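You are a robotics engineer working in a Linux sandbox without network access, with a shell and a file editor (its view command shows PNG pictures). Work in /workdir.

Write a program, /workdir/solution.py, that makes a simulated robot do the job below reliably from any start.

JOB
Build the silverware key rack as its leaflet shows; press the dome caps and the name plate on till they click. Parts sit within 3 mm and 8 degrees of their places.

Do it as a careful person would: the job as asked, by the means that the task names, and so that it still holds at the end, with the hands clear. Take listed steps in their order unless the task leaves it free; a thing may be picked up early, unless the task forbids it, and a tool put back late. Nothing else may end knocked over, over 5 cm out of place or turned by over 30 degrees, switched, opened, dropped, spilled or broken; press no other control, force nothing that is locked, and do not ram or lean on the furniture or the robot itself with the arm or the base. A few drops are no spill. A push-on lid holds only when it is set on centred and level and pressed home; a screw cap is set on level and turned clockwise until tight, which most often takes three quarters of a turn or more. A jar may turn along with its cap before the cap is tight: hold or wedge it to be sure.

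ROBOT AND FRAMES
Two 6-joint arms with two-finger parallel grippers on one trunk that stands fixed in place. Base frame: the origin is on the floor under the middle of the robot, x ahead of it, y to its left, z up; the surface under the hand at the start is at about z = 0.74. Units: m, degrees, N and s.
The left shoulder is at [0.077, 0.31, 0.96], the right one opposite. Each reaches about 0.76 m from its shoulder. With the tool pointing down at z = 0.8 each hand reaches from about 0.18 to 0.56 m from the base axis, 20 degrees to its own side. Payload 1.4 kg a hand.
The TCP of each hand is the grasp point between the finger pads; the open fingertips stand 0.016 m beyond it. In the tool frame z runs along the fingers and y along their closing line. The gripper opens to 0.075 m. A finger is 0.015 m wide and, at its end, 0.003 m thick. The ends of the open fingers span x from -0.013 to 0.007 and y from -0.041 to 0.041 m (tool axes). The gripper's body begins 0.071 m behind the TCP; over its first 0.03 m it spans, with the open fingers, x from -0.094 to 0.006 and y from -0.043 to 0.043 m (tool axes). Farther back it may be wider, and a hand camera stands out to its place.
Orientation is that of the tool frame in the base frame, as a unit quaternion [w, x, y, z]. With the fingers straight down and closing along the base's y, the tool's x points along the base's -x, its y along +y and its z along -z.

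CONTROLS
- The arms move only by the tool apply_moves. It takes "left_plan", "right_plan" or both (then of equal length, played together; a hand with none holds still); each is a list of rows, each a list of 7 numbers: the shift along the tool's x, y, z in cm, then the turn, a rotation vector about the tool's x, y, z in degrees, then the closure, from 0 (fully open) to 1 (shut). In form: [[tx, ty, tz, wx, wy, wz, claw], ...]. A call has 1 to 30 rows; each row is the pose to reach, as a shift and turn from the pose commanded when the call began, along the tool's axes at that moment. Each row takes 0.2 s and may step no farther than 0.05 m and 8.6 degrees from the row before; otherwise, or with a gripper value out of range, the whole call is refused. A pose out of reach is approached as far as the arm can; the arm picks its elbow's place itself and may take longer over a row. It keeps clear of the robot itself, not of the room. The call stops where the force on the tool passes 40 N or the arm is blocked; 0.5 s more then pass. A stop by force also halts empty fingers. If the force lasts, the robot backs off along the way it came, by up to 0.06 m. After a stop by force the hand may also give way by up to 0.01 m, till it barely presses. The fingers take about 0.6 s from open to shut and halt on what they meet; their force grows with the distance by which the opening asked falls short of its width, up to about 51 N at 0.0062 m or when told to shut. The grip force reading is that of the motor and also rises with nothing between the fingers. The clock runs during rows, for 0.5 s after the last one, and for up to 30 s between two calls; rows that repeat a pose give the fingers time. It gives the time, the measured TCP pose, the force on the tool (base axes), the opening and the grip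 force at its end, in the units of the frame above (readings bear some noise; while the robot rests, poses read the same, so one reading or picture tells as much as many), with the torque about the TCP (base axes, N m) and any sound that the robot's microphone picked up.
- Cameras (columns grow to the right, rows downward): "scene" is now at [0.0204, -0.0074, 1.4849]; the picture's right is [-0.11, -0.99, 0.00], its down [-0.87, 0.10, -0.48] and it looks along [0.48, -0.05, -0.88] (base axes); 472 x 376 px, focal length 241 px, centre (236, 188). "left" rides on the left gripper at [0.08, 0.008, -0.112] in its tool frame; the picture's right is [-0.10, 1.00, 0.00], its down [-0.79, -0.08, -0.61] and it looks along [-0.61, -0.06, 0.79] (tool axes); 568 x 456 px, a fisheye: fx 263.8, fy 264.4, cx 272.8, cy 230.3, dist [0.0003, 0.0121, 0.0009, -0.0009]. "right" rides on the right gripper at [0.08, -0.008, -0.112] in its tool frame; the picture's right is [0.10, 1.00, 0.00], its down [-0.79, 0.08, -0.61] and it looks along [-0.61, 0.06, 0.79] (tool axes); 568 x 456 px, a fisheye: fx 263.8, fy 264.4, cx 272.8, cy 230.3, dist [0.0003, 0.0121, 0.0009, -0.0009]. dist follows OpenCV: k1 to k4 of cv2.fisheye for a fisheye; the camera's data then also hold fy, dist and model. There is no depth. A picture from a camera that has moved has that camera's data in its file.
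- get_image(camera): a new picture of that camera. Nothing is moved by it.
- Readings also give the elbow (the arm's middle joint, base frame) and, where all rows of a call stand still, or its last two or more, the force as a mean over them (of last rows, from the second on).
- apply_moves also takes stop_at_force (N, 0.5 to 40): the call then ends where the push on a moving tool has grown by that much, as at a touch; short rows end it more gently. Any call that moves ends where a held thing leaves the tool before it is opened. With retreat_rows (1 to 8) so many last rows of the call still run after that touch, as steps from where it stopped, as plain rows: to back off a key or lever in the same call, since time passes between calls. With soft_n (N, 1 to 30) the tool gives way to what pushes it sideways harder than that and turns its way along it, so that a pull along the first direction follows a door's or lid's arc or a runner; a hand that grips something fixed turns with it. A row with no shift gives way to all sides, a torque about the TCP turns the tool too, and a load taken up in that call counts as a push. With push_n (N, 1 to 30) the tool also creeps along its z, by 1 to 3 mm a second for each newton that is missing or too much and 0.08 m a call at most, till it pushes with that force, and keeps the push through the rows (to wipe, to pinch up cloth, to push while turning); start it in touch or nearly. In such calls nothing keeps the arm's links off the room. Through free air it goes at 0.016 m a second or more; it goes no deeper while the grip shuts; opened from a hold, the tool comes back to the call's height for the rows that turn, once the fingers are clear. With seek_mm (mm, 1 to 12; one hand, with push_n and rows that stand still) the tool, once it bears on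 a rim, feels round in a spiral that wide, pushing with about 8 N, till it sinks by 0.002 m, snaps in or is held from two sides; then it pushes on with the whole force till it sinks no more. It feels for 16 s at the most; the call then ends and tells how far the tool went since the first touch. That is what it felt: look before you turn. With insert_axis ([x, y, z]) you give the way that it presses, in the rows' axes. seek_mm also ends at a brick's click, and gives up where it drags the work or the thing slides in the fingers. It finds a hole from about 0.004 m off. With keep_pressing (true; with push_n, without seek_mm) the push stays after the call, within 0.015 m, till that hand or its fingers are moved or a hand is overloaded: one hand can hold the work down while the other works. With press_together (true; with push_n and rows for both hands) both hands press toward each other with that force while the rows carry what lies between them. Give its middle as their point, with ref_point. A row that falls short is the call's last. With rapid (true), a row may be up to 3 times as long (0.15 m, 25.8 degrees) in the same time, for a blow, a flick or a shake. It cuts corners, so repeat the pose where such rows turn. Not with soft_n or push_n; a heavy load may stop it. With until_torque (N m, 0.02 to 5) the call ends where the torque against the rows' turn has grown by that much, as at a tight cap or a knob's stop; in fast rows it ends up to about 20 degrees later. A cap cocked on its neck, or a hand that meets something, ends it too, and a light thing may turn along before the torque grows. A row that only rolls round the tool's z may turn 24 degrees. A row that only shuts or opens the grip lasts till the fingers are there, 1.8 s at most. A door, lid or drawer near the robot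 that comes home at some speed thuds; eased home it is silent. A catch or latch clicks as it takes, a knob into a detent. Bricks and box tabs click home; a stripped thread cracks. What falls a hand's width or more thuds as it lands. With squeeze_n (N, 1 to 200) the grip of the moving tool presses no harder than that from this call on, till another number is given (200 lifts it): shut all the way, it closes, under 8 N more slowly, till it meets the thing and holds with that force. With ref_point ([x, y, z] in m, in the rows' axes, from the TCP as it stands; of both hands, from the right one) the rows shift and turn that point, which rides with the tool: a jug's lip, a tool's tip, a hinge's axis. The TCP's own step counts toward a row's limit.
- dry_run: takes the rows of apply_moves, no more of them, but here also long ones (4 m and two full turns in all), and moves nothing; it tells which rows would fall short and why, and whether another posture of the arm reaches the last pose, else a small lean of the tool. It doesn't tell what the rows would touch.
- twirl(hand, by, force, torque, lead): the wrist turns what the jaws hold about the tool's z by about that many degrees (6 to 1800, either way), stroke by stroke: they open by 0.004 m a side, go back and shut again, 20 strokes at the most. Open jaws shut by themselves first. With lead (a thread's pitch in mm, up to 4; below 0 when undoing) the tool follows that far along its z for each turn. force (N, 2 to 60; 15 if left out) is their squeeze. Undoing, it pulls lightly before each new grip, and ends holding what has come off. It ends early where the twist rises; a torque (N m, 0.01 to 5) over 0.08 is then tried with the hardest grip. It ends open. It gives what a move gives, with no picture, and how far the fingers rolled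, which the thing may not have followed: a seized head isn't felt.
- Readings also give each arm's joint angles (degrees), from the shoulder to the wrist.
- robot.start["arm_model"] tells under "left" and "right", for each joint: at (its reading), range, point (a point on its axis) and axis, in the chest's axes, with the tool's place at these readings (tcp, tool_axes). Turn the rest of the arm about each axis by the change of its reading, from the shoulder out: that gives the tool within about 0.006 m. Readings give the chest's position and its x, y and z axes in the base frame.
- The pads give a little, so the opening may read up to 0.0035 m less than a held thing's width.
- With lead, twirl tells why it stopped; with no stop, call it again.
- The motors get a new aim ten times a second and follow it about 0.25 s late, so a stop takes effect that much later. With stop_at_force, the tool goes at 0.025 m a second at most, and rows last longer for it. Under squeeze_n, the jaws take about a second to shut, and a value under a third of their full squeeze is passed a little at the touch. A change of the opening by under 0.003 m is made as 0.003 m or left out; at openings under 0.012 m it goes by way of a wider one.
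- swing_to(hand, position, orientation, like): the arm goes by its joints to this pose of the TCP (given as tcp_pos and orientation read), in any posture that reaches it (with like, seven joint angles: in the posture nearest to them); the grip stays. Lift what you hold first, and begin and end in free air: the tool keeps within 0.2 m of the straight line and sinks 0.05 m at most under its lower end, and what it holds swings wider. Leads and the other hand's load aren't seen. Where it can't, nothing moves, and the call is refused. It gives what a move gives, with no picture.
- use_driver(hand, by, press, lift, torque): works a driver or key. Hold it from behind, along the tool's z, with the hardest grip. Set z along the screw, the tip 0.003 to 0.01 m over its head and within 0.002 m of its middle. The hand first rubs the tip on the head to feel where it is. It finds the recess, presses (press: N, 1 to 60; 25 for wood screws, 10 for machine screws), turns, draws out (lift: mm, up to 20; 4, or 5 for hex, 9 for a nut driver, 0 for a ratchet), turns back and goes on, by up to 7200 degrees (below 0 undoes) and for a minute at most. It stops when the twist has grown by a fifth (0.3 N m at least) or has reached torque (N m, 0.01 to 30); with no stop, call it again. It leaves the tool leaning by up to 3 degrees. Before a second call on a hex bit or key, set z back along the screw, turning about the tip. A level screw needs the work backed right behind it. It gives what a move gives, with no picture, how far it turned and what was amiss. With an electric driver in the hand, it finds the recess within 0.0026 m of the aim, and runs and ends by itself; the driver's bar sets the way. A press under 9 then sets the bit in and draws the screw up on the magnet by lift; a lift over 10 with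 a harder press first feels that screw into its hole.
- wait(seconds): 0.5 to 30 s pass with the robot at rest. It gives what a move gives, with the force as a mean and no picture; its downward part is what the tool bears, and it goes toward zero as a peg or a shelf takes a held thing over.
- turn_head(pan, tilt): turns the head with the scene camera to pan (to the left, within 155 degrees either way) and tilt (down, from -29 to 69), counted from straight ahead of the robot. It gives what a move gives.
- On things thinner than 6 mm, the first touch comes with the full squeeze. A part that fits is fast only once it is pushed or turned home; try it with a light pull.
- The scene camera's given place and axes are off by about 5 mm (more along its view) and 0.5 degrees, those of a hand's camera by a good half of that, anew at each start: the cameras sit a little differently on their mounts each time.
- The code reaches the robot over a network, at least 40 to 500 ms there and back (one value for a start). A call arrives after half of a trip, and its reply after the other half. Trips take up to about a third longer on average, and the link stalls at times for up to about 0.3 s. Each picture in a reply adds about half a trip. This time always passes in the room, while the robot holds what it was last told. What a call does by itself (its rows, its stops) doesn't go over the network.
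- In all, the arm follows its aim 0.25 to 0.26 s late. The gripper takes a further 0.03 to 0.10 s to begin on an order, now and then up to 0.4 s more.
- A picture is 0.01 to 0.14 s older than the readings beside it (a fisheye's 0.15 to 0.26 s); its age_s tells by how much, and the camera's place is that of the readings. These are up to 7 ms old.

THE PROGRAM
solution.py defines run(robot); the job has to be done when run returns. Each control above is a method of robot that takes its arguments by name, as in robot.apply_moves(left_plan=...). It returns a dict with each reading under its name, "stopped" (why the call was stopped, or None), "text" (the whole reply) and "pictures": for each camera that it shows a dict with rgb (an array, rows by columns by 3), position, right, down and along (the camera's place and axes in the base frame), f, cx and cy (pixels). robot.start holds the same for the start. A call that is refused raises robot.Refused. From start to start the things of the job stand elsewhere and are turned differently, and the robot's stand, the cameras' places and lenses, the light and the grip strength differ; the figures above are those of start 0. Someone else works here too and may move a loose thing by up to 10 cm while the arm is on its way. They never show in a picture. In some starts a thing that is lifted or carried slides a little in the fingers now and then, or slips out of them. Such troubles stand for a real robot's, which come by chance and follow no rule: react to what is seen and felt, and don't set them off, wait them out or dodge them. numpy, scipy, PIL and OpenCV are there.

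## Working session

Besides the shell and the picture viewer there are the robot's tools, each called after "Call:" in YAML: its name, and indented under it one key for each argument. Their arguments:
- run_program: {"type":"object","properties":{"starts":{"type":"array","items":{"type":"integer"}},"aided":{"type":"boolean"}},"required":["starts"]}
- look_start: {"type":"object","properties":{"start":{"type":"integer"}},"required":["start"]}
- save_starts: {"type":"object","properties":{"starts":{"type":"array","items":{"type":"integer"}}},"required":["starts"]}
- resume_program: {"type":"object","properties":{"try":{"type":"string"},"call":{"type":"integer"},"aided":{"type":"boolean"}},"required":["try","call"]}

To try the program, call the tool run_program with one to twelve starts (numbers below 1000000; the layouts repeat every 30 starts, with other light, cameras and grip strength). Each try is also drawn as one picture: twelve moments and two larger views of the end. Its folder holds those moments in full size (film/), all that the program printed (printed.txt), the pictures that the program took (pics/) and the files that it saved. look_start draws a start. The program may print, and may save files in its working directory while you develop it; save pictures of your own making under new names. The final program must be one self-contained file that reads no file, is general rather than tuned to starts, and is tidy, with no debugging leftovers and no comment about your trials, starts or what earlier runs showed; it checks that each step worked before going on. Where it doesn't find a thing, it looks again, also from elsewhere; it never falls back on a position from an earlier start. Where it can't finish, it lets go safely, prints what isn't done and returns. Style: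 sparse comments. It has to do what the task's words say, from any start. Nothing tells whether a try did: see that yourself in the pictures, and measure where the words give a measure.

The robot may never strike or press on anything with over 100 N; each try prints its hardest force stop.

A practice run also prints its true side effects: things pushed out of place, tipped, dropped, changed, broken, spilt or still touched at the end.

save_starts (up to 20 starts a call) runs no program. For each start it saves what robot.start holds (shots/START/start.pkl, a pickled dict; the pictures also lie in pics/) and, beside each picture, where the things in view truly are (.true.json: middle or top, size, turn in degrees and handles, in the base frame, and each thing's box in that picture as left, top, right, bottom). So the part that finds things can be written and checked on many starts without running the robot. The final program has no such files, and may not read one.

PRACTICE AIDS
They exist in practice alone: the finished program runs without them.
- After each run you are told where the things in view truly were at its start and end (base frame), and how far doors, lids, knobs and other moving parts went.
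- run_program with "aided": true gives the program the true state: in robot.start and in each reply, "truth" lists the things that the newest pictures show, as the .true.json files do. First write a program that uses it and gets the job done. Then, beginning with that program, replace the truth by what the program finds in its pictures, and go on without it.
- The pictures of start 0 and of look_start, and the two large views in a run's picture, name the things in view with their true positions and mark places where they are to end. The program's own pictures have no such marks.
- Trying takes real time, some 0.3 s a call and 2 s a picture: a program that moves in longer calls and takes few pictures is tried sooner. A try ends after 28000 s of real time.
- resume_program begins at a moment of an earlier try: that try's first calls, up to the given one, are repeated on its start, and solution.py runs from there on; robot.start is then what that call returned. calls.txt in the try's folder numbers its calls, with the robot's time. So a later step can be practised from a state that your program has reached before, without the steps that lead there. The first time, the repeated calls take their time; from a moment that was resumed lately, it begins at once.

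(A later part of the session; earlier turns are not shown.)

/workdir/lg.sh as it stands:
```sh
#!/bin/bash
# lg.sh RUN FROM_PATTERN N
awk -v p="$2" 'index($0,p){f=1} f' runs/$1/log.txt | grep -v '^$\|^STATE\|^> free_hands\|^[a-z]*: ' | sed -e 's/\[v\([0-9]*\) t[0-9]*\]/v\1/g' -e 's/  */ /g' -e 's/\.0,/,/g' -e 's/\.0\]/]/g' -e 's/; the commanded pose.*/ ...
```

```bash
cd /workdir; ./lg.sh 032_start95 "> overview" 900 230 | grep -v "^ TRUE" | grep -B3 -A26 "cap has moved"; echo; ./lg.sh 032_start99 "> overview" 900 200 | grep -B22 -A6 "does not go"
```

```text
v144 v145 p11/14 detect [('cap', [598, -195, 749], 0, 0.72)]
> pick right
v146 
 TROUBLE the cap has moved
v147 p134/134 
=== MOUNT cap [-35. -6. 2.3]
v148 v149 detect [('cap', [688, -185, 749], 0, 0.65)]
v150 v151 detect [('cap', [688, -185, 749], 0, 0.65)]
v152 v153 detect [('cap', [553, -432, 745], 175, 0.8)]
> pick right
v154 settle [1.3 0.1 1.8] v155 settle [ 1.4 -0.5 4.8] v156 o16.6 held pad [3.6 1.6 0.1] up [-32.1 0.7] m 0.08
> set_down right
v157 o16.6 settle [-3.1 -4.6 0.1] > let_go right
v158 p9/10 v159 p59/59 detect [('cap', [321, -305, 750], 84, 0.69)]
> pick right
v160 settle [ 1.8 1.1 -2.5] v161 settle [ 0.4 0.5 -0.5] v162 o16.6 held pad [0.6 1.6 6.6] up [-49.2 0.2] m 0.46
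> set_down right
v163 o16.6 settle [-0.8 0.2 0.1] > let_go right
v164 p9/10 v165 p58/58 detect [('cap', [327, -304, 749], 0, 0.73)]
> pick right
v166 p50/50 settle [-0.1 0. -1.4] v167 p37/37 settle [-0.6 0.4 -1.7] v168 p50/50 o16.8 held pad [-0.4 -0.1 9.7] up [ 0.3 -0.1] m 0.50
> thread right
v169 p124/124 o16.8 held pad [-0. 0. 10.] up [ 0.3 -0.1] m 0.27 on plank [-36. -4.4 20.1] [ 0.2 0.5 -45.1]
settle [ 0.4 -0.5 -0.8] v170 p112/119 o16.8 held pad [ 0. 0.1 10. ] up [ 0.3 -0.1] m 0.31 on plank [-33.5 -2.2 6.4] [ 0. 0.2 -45.1]
settle [-0.7 0.8 -1.5] v171 p109/109 o16.8 held pad [1.1 0.6 8.5] up [ 0.3 -0.1] m 0.40 on plank [-33.8 -4.8 9.6] [ -0.1 0.1 -44.8]
v172 p111/112 o16.8 held pad [0.5 0.6 8.1] up [ 0.3 -0.1] m 0.44 on plank [-34.4 -5.1 8.3] [ 0.1 0. -45. ]
v173 p111/112 o16.8 held pad [0.5 0.7 8.1] up [ 0.3 -0.1] m 0.45 on plank [-34.5 -5.2 8.3] [ -0.1 -0.1 -45. ]
settle [ 0.2 0.2 -1.2] v174 p114/114 o16.8 held pad [0.6 0.6 8.2] up [ 0.3 -0.1] m 0.43 on plank [-35. -6.3 10.7] [ -0.1 -0. -44.9]
v175 p107/107 o16.8 held pad [0.4 0.2 8. ] up [ 0.3 -0.1] m 0.45 on plank [-35.4 -6.2 4.4] [ 0. 0.4 -45.1]
v176 p107/108 o16.8 held pad [0.4 0.1 8. ] up [ 0.4 -0.1] m 0.46 on plank [-35.3 -6. 4.3] [ 0. 0.2 -45.1]

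v57 p44/44 v58 detect [('spoon', [505, 374, 758], 0, 0.65), ('spoon', [516, 315, 758], 0, 0.57)]
> pick left
v59 settle [1.7 0.5 0.9] v60 settle [-0.4 -0.3 -1.1] v61 o12.8 held pad [ 0. -58.7 32.7] up [-0.7 -0.3] m 0.45
> set_down left
v62 p42/42 o12.5 settle [-1.6 -0.7 1.1] > let_go left
v63 p66/66 v64 p32/32 detect [('spoon', [328, 299, 750], 0, 0.61)]
> pick left
v65 p60/64 settle [-1.1 0.6 0.1] v66 p51/57 settle [-1. 0.6 0. ] v67 p49/56 o12.3 held pad [ -0.8 -56.5 33.6] up [-11.4 0.6] m 0.85
> thread left
v68 p87/87 o12.3 held pad [ -0.7 -56.8 32.7] up [-11. 0.7] m 0.84 on plank [-104.9 -4.8 21.8] [-0.1 0.5 -0.7]
settle [ 0.4 -0.6 -1.5] v69 p89/89 o12.3 held pad [ -0.7 -58.5 32.8] up [-6.7 0.8] m 0.83 on plank [-106. -7.1 5. ] [-4.4 0.1 0.2]
v70 p90/90 o12.3 held pad [ -0.9 -57.3 32.2] up [-11.3 1. ] m 0.85 on plank [-106. -6.4 10.5] [ 4.2 0.4 -0.2]
v71 p90/90 o12.3 held pad [ -1. -57.2 32.4] up [-18.1 1. ] m 0.82 on plank [-104.7 -4.1 11.7] [6.9 0.1 0.6]
settle [-0.6 -0.2 0.9] v72 p87/87 o12.3 held pad [ -1. -57.1 32.3] up [-18.8 1.2] m 0.81 on plank [-105.4 -4.1 13.9] [ 0.8 0.1 -0.1]
v73 p87/87 o12.3 held pad [ -0.9 -57.8 31.2] up [-17.7 1. ] m 0.83 on plank [-105.8 -6.9 9.9] [-1.2 0.2 -0.3]
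v74 p87/87 o12.3 held pad [ -0.8 -57.8 31.1] up [-17.9 0.9] m 0.82 on plank [-106.3 -7.2 10.1] [-0. 0.3 -0.2]
settle [-0.4 0.5 -0.1] v75 p87/87 o12.3 held pad [ -0.9 -57.7 31.5] up [-18.8 1. ] m 0.82 on plank [-104.7 -4.9 12. ] [1. 0.2 0. ]
v76 p88/91 o12.3 held pad [ -0.9 -57.7 31.6] up [-19.3 1. ] m 0.84 on plank [-104.8 -7.2 10.5] [ 0.4 0.2 -0.1]
v77 p84/84 o12.3 held pad [ -0.9 -57.5 31.7] up [-19.4 1. ] m 0.82 on plank [-106.9 -8.4 10.6] [-0.1 0.3 -0.3]
settle [-0. -1. -1.] v78 p86/86 o12.3 held pad [ -1. -57.6 31.7] up [-19.2 1.1] m 0.83 on plank [-106.2 -5.8 10.1] [-0.2 0.2 -0.1]
v79 p85/86 o12.3 held pad [ -0.9 -57.9 31.2] up [-18. 1.] m 0.83 on plank [-108. -7.8 8.9] [-1.7 0.5 0.1]
v80 p84/84 o12.3 held pad [ -1. -57.7 31.5] up [-19.3 1.1] m 0.81 on plank [-108.7 -8.2 10. ] [1. 1.2 0. ]
 TROUBLE the spoon does not go onto its pins
 TRUE spoon hook [0.328, -0.092, 0.783] 90.0 1 [0.761, 0.805] rel [-110. -31. 33.] 0
> set_down left
v81 p42/42 o12.3 settle [0.5 0.6 1.6] > let_go left
v82 p155/155 
=== MOUNT spoon [-105. -6. 0.]
v83 p168/168 v84 p121/127 detect [('fork', [309, 49, 758], 0, 0.73), ('fork', [309, -21, 758], 0, 0.71)]
```

```bash
cd /workdir && wc -l src/*.py && cat src/g_job.py
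```

```text
  196 src/a_core.py
  233 src/b_shapes.py
  234 src/c_arm.py
  183 src/d_world.py
  317 src/e_see.py
  211 src/f_plan.py
  428 src/g_job.py
 1802 total


# ---------------------------------------------------------------- the job

class Job:
    BENCH = np.array([0.285, 0.02, np.pi / 2])

    def __init__(self, robot):
        self.robot = robot
        self.world = World(robot)
        self.left, self.right = self.world.arms
        self.loose = []
        self.fitted = []
        self.misses = []
        self.unsure = []
        self.rails = np.zeros((0, 3))
        self.bare = np.ones(len(PINS), bool)

    @property
    def plank(self):
        if 'plank' not in self.world.known:
            raise Trouble('the plank has moved')
        return self.world.slab('plank')

    def planner(self, arm, without=None):
        plank = self.world.slab('plank')
        points = [apply(plank, PINS[:, [0, 1, 3]]), self.rails]
        points += [apply(plank, part.body) for part in self.fitted]
        points += [part.body for part in self.loose if part is not without]
        return Planner(self.world, arm, np.vstack(points), self.misses)

    # ------------------------------------------------------------ looking

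    def look(self, arm):
        """A registered picture. The loose parts follow the corrections of the slabs next to them."""
        view = arm.picture()
        free = view.free.copy()
        if arm.held:
            view.hide(apply(arm.tool, arm.held.body), 5)
        for part in self.fitted:
            if isinstance(part.shape, Hook):
                curl = apply(self.world.slab('plank'), part.body[part.body[:, 2] > 4 * MM])
                if view.sees(curl).any():
                    view.hide(curl, 3)
        before = {name: self.world.slab(name) for name in self.world.known}
        self.world.match(arm, view)
        for part in self.loose:
            name = min(before, key=lambda name: norm(before[name][:3, 3] - part.middle), default=None)
            if name in self.world.known:
                part.T = self.world.slab(name) @ inv(before[name]) @ part.T
        view.free = free
        return view

    def look_at(self, arm, target, swing=0, distance=0.2):
        self.call(arm)
        if not arm.held and arm.closure:
            arm.closure = 0
        arm.travel(arm.gaze(target, swing * DEG, distance))
        return self.look(arm)

    def overview(self):
        """Finds with the head camera whichever slabs are not known."""
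        for arm in self.world.arms:
            arm.park()
        self.robot.turn_head(pan=0, tilt=55)
        self.robot.wait(seconds=0.5)
        for name, place in find_slabs(View(self.robot.get_image(camera='scene')['pictures']['scene'])).items():
            if name not in self.world.known:
                self.world.put(name, place, 10 * MM, 2 * DEG)

    def call(self, arm):
        """Clears the other arm out of this one's way."""
        for other in self.world.arms:
            if other is not arm and other.tool[2, 3] < 0.97:
                other.park()

    def nearer(self, point):
        return self.left if point[1] > 0.02 else self.right

    def scan(self, shape, centre, close):
        """Looks at a place from two sides and notes the loose parts there that are of this shape's kind."""
        arm = self.nearer(centre)
        swing, distance, radius = (40, 0.2, 0.07) if close else (25, 0.26, 0.2)
        views = [self.look_at(arm, centre, side * swing, distance) for side in (-1, 1)]
        plank = self.world.slab('plank')
        others = [Part(part.shape, plank @ part.T) for part in self.fitted]
        others += [part for part in self.loose if part.shape is PLATE and shape is CAP]
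        found = [part for part in detect(self.world, views, shape, centre, radius)
                 if part.middle[0] < 0.68 and not any(same(part, other) for other in others)]
        stale = [part for part in self.loose if any(same(part, new) for new in found)
                 or close and type(part.shape) is type(shape) and norm(part.middle - centre) < 0.05]
        self.loose = [part for part in self.loose if part not in stale] + found
        if shape is PLATE and found and found[0].T[2, 3] > TABLE + 15 * MM:
            self.rails = apply(found[0].T, grid([-33, -27, 27, 33], np.arange(-20, 21, 5), [-1]).reshape(-1, 3) * MM)
        return found

    def places(self, shape):
        """Where to look for a part, the likeliest place first."""
        board = 'hook board' if isinstance(shape, Hook) else 'trim board'
        yield from [self.world.slab(board)[:3, 3] + 0.02 * X] * (board in self.world.known)
        side = 1 if isinstance(shape, Hook) else -1
        for x, y in ((0.33, 0.3), (0.33, 0), (0.52, 0.15), (0.52, 0.42), (0.52, -0.15), (0.33, -0.3), (0.52, -0.4)):
            yield np.array([x, side * y, TABLE])

    def find(self, shape, near=None):
        """A loose part of this shape, freshly measured. A hook that isn't upright may be of either kind."""
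        def suits(part):
            return part.shape is shape or type(part.shape) is type(shape) and tilt(part.T) > 45 * DEG

        def cost(part):
            in_the_way = np.all(np.abs(apply(inv(self.plank), part.middle)[:2]) < SLABS['plank'][:2])
            misses = sum(norm(part.middle - T[:3, 3]) < np.ptp(shape.body) / 2 + 0.01 for T in self.misses)
            return tilt(part.T) + part.middle[0] - 2 * part.score + 3 * misses - 9 * in_the_way - 5 * (part is near)

        while self.unsure:
            self.scan(shape, self.unsure.pop(), False)
        places = self.places(shape)
        for _ in range(14):
            known = [part for part in self.loose if suits(part)]
            if known:
                guess = min(known, key=cost)
                found = [part for part in self.scan(shape, guess.middle, True) if suits(part)]
                if found:
                    return min(found, key=lambda part: norm(part.middle - guess.middle))
                self.scan(shape, guess.middle, False)
            elif (place := next(places, None)) is not None:
                self.scan(shape, place, False)
        raise Trouble(f'no {shape.name} is to be found')

    # ------------------------------------------------------------ the plank

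    def find_plank(self, arm):
        """Looks at the plank and tells from its pins which way round it lies."""
        world = self.world
        for swing in (0, 30, -30):
            if 'plank' not in world.known:
                world.pins[:] = False
                self.overview()
            if 'plank' in world.known:
                view = self.look_at(arm, self.plank[:3, 3], swing, 0.24)
            if 'plank' in world.known:
                pins = [apply(self.plank @ turn(Z, spin), PINS[:, [0, 1, 3]] * [1, 1, 0.5]) for spin in (0, np.pi)]
                shows = [view.sample(view.spots, view.project(p)) @ view.sees(p) / (view.sees(p).sum() + 1) for p in pins]
                if abs(shows[1] - shows[0]) > 0.05:
                    world.x[World.SLOT['plank']][2] += np.pi * np.argmax(shows)
                    world.pins[:] = self.bare
                    return
        raise Trouble('the plank is not to be found')

    def drag_plank(self):
        """Slides the plank as far toward the bench place as one grasp allows."""
        world = self.world
        start = world.x[World.SLOT['plank']].copy()
        boards = [apply(world.slab(name), slab_edges(name, Z, 0.01)[0]) for name in world.known - {'plank'}]
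        route = plank_route(start, self.BENCH, np.vstack(boards + [part.body[::8] for part in self.loose] + [[X]]))
        arm, grip, opening, route = plank_grasp(world.arms, start, route, world.plate_on)
        self.call(arm)
        arm.grip(opening)
        arm.travel(nudge(self.plank @ grip, 0.02 * Z))
        for height, within in ((9 * MM, 3 * MM), (4 * MM, 2 * MM)):
            self.look(arm)
            arm.settle(nudge(self.plank @ grip, height * Z), within)
        arm.go(nudge(self.plank @ grip, -MM * Z))
        arm.grip(0)
        with contextlib.suppress(Trouble):
            arm.go(*[nudge(flat(place) @ grip, -3 * MM * Z) for place in route], step=0.025)
        T = arm.tool @ inv(grip)
        world.put('plank', [*T[:2, 3], heading(T[:3, 0])], 6 * MM, 5 * DEG)
        arm.grip(opening)
        arm.go(arm.raised(arm.tool, 0.04))
        arm.grip(0.075)
        return arm

    def bring_plank(self):
        """Slides the plank to where both hands reach every seat from straight above."""
        arm = self.right
        for _ in range(8):
            self.find_plank(arm)
            off = self.world.x[World.SLOT['plank']] - self.BENCH
            if norm(off[:2]) < (30 if self.fitted else 16) * MM and abs(wrap(off[2])) < (16 if self.fitted else 10) * DEG:
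                return
            arm = self.drag_plank()
        raise Trouble('the plank could not be brought within reach')

    # ------------------------------------------------------------ handling parts

    def in_hand(self, arm):
        """Measures again how the held part sits in the fingers. A hook may have swung in them."""
        shape, T = arm.held.shape, arm.held.T
        if arm.opening < 1.5 * MM:
            raise Trouble(f'the {shape.name} is not in the hand')
        view = self.look(arm)
        camera, view.T = view.T, arm.mount
        loose = 0.01 if shape is CAP else 0.08
        doubt = (2 * MM, 0.7 * MM, 2 * MM, loose / 3, loose, loose / 3)
        swings = np.arange(-24, 49, 8) * DEG if isinstance(shape, Hook) else [0]
        found = [fit(shape, pose(PAD, Y * swing) @ pose(-PAD) @ T, [view], doubt, about=apply(inv(T), PAD))
                 for swing in swings]
        arm.held = held = max(found, key=lambda part: part.match)
        if shape is CAP:
            ray = unit(held.middle - EYE)
            held.T = nudge(held.T, ray * (ray @ gap(T, held.T)[:3]))
        view.T = camera
        return view

    def pick(self, arm, part, grip, opening):
        self.call(arm)
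        self.misses.append(part.T @ grip)
        arm.grip(opening)
        arm.travel(arm.raised(part.T @ grip, 25 * MM))
        seen = part
        for height, within, tries in ((5 * MM, 3 * MM, 3), (0, 1.5 * MM, 6)):
            seen = track(seen, self.look(arm))
            if seen.match < (0.3 if tilt(part.T) < 45 * DEG else 0.2):
                self.unsure.append(part.middle)
                raise Trouble(f'the {part.shape.name} has moved')
            arm.settle(nudge(seen.T @ grip, height * Z), within, tries)
        self.loose.remove(part)
        arm.grip(0)
        arm.held = Part(part.shape, inv(arm.tool) @ seen.T)
        arm.go(arm.raised(arm.tool, 30 * MM), step=0.02)
        self.in_hand(arm)
        self.misses.pop()

    def let_go(self, arm):
        arm.grip(arm.opening + 12 * MM)
        arm.held = None
        back = arm.raised(arm.tool @ pose(-20 * MM * Z), 0)
        arm.go(back, arm.raised(back, 25 * MM), step=0.02)

    def set_down(self, arm, seat=None):
        planners = {each: self.planner(each) for each in self.world.arms}
        T = planners[arm].put_down(arm.held, seat, [] if seat is None else list(planners.values()))
        arm.travel(arm.raised(T, 25 * MM))
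        self.look(arm)
        arm.settle(T, 3 * MM, 2)
        part = Part(arm.held.shape, arm.tool @ arm.held.T)
        self.loose.append(part)
        self.let_go(arm)
        return part

    def thread(self, arm, seat):
        """Lowers the held part onto its pins."""
        shape = arm.held.shape
        T = self.planner(arm).over(shape, self.plank @ seat, arm.held.T)
        if T is None:
            raise Trouble(f'the {shape.name} does not reach its seat')
        seat = inv(self.plank) @ T @ arm.held.T

        def at(height):
            return self.plank @ pose(Z * height) @ seat @ inv(arm.held.T)

        def offset():
            self.in_hand(arm)
            return gap(inv(self.plank) @ arm.tool @ arm.held.T, seat)

        def threaded(off):
            """It has sunk onto the pins, or is centred on them with the fingertips down on the plank."""
            if apply(inv(self.plank) @ arm.tool, PAD)[2] < TIP + 2.5 * MM and norm(off[:2]) < 1.1 * MM:
                return True
            return off[2] < shape.PEG - 2 * MM and norm(off[:2]) < 2.5 * MM

        arm.travel(at(shape.PEG + 15 * MM))
        offset()
        for attempt in range(4):
            if shape is CAP and attempt % 2 == 0:
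                # A cap's distance from the camera shows poorly; setting it on the stud, off centre, tells.
                aside = pose(5.5 * MM * Y)
                arm.settle(at(shape.PEG + 4 * MM) @ aside, 2 * MM, 2)
                arm.go(at(shape.PEG - 7 * MM) @ aside, step=0.004)
                off, ray = offset(), unit(arm.held.middle - EYE)
                if 2.5 * MM < norm(off[:2]) < 10 * MM:
                    arm.held.T = nudge(arm.held.T, ray * (shape.PEG - off[2]) / (arm.tool[2, :3] @ ray))
                arm.go(at(shape.PEG + 6 * MM) @ aside)
            arm.settle(at(shape.PEG + 4 * MM), 1.5 * MM, 2)
            offset()
            for _ in range(2):
                arm.shake(at(shape.PEG - 3.5 * MM))
                if threaded(off := offset()):
                    arm.go(at(-MM), step=0.004)
                    if threaded(off := offset()):
                        return
            arm.go(nudge(arm.tool, (shape.PEG + 4 * MM - off[2]) * Z), step=0.004)
        raise Trouble(f'the {shape.name} does not go onto its pins')

    def push(self, arm, T):
        """Pushes down from a pose, harder and harder, till something clicks."""
        with contextlib.suppress(Trouble):
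            for depth in np.arange(12, 80, 8) * MM:
                reply = arm.go(nudge(T, -depth * Z), step=0.005)
                if arm.clicked or reply[arm.side + '_mean force'][2] > 31:
                    break
        arm.go(nudge(T, -4 * MM * Z), step=0.01)

    def press(self, arm, part):
        """Presses a part that is on its pins home with the shut fingertips."""
        point = part.T[:3, 3] + Z * part.shape.body[:, 2].max()
        grip = inv(self.plank) @ self.planner(arm).fingertips(apply(self.plank, point))
        arm.grip(0)
        arm.travel(nudge(self.plank @ grip, 20 * MM * Z))
        self.look(arm)
        arm.settle(nudge(self.plank @ grip, 5 * MM * Z), 1.5 * MM, 3)
        self.push(arm, self.plank @ grip)
        arm.go(arm.raised(arm.tool, 40 * MM), step=0.02)

    def sits(self, arm, part):
        """Whether pictures from two sides show a part on its seat; in doubt, from two more."""
        for swings in ((-35, 35), (-60, 10)):
            views = [self.look_at(arm, apply(self.plank, part.T[:3, 3]), swing, 0.19) for swing in swings]
            seat = self.plank @ part.T
            found = fit(part.shape, seat, views, (4 * MM, 0.01 if part.shape is CAP else 0.1))
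            if part.shape is not CAP:
                found = refine(found, views, None)
            off = gap(found.T, seat)
            if found.match > 0.4 and norm(off[:2]) < 2.2 * MM and off[2] < 4 * MM and norm(off[3:]) < 4.5 * DEG:
                return True
        return False

    def fetch(self, shape, seat):
        """Gets a part into a hand so that it can go onto its seat, turning it on the table if need be."""
        part = None
        for _ in range(6):
            part = self.find(shape, part)
            planners = [self.planner(arm, part) for arm in self.world.arms]
            planners.sort(key=lambda planner: planner.arm is not self.nearer(part.middle))
            grasps = itertools.chain(
                ((p.arm, p.exact_grasp(part, self.plank @ seat), True) for p in planners if part.shape is shape),
                ((p.arm, p.any_grasp(part), False) for p in planners))
            arm, grasp, exact = next((option for option in grasps if option[1]), [None] * 3)
            if arm is None:
                self.misses.clear()
                raise Trouble(f'no way to grasp the {shape.name}')
            self.pick(arm, part, *grasp)
            if exact and arm.opening > shape.holds()[0][2] - 3.5 * MM:
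                if self.planner(arm).over(shape, self.plank @ seat, arm.held.T) is not None:
                    return arm
            part = self.set_down(arm, self.plank @ seat)
        raise Trouble(f'the {shape.name} could not be turned for fitting')

    def mount(self, part):
        """Fits one part, so that a hook is seen on its seat and anything else is heard to click."""
        shape = part.shape
        arm = self.fetch(shape, part.T)
        arm.clicked = False
        self.thread(arm, part.T)
        if shape is CAP:
            self.push(arm, arm.tool)
        self.let_go(arm)
        for _ in range(3):
            if not arm.clicked and not self.sits(arm, part):
                break
            if arm.clicked or isinstance(shape, Hook):
                return self.note_fitted(part)
            self.press(arm, part)
        self.scan(shape, apply(self.plank, part.T[:3, 3]), True)
        raise Trouble(f'the {shape.name} is not home')

    def note_fitted(self, part):
        self.fitted.append(part)
        self.world.plate_on = True
        if not isinstance(part.shape, Hook):
            reach = part.shape.body[:, :2].max(0)
            self.bare &= (np.abs(PINS[:, :2] - part.T[:2, 3]) > reach).any(1)
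            self.world.pins[:] = self.bare

    def check_hooks(self):
        """Makes sure that no hook has come off before a cap shuts its stud."""
        for part in self.fitted[1:]:
            if not self.sits(self.left, part):
                self.fitted.remove(part)
                self.scan(part.shape, apply(self.plank, part.T[:3, 3]), True)
                raise Trouble(f'a {part.shape.name} has come off')

    def free_hands(self):
        """Lifts the hands after trouble, sets down what they hold and notes where a part may have gone astray."""
        for arm in self.world.arms:
            if arm.held or arm.tool[2, 3] < TABLE + 0.08:
                if not arm.held:
                    arm.grip(max(arm.opening, 30 * MM))
                self.unsure.append(np.r_[arm.tool[:2, 3], TABLE])
                arm.go(arm.raised(arm.tool, 40 * MM), step=0.02)
            if arm.held and arm.opening > 1.5 * MM:
                if 'plank' not in self.world.known:
                    self.overview()
                self.set_down(arm)
            arm.held = None

    def survey(self):
        self.overview()
        for shape in (FORK, PLATE, CAP):
            self.scan(shape, next(self.places(shape)), False)

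    def missing(self):
        return [part for part in STEPS if part not in self.fitted]

    def build(self):
        """Goes through the steps. After trouble it frees the hands, makes sure of the plank and tries again."""
        failures = collections.Counter()
        while self.missing() and max(failures.values(), default=0) < 8:
            try:
                self.free_hands()
                if not self.loose and not self.fitted:
                    self.survey()
                self.bring_plank()
                for part in self.missing():
                    if len(self.world.known) < len(SLABS):
                        self.overview()
                    if part is STEPS[5]:
                        self.check_hooks()
                    self.mount(part)
            except (Trouble, self.robot.Refused) as trouble:
                print(f'{self.missing()[0].shape.name}: {trouble}')
                failures[self.missing()[0]] += 1


STEPS = [Part(shape, pose(place)) for shape, place in (
    (PLATE, PLATE_SEAT), (FORK, STUDS[1]), (FORK, STUDS[2]), (SPOON, STUDS[0]), (SPOON, STUDS[3]),
    *[(CAP, stud + Hook.THICK * Z) for stud in STUDS[::-1]])]


def run(robot):
    job = Job(robot)
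    job.build()
    for step in (job.free_hands, job.left.park, job.right.park):
        with contextlib.suppress(Trouble, robot.Refused):
            step()
    if job.missing():
        print('Not fitted:', ', '.join(part.shape.name for part in job.missing()))
```

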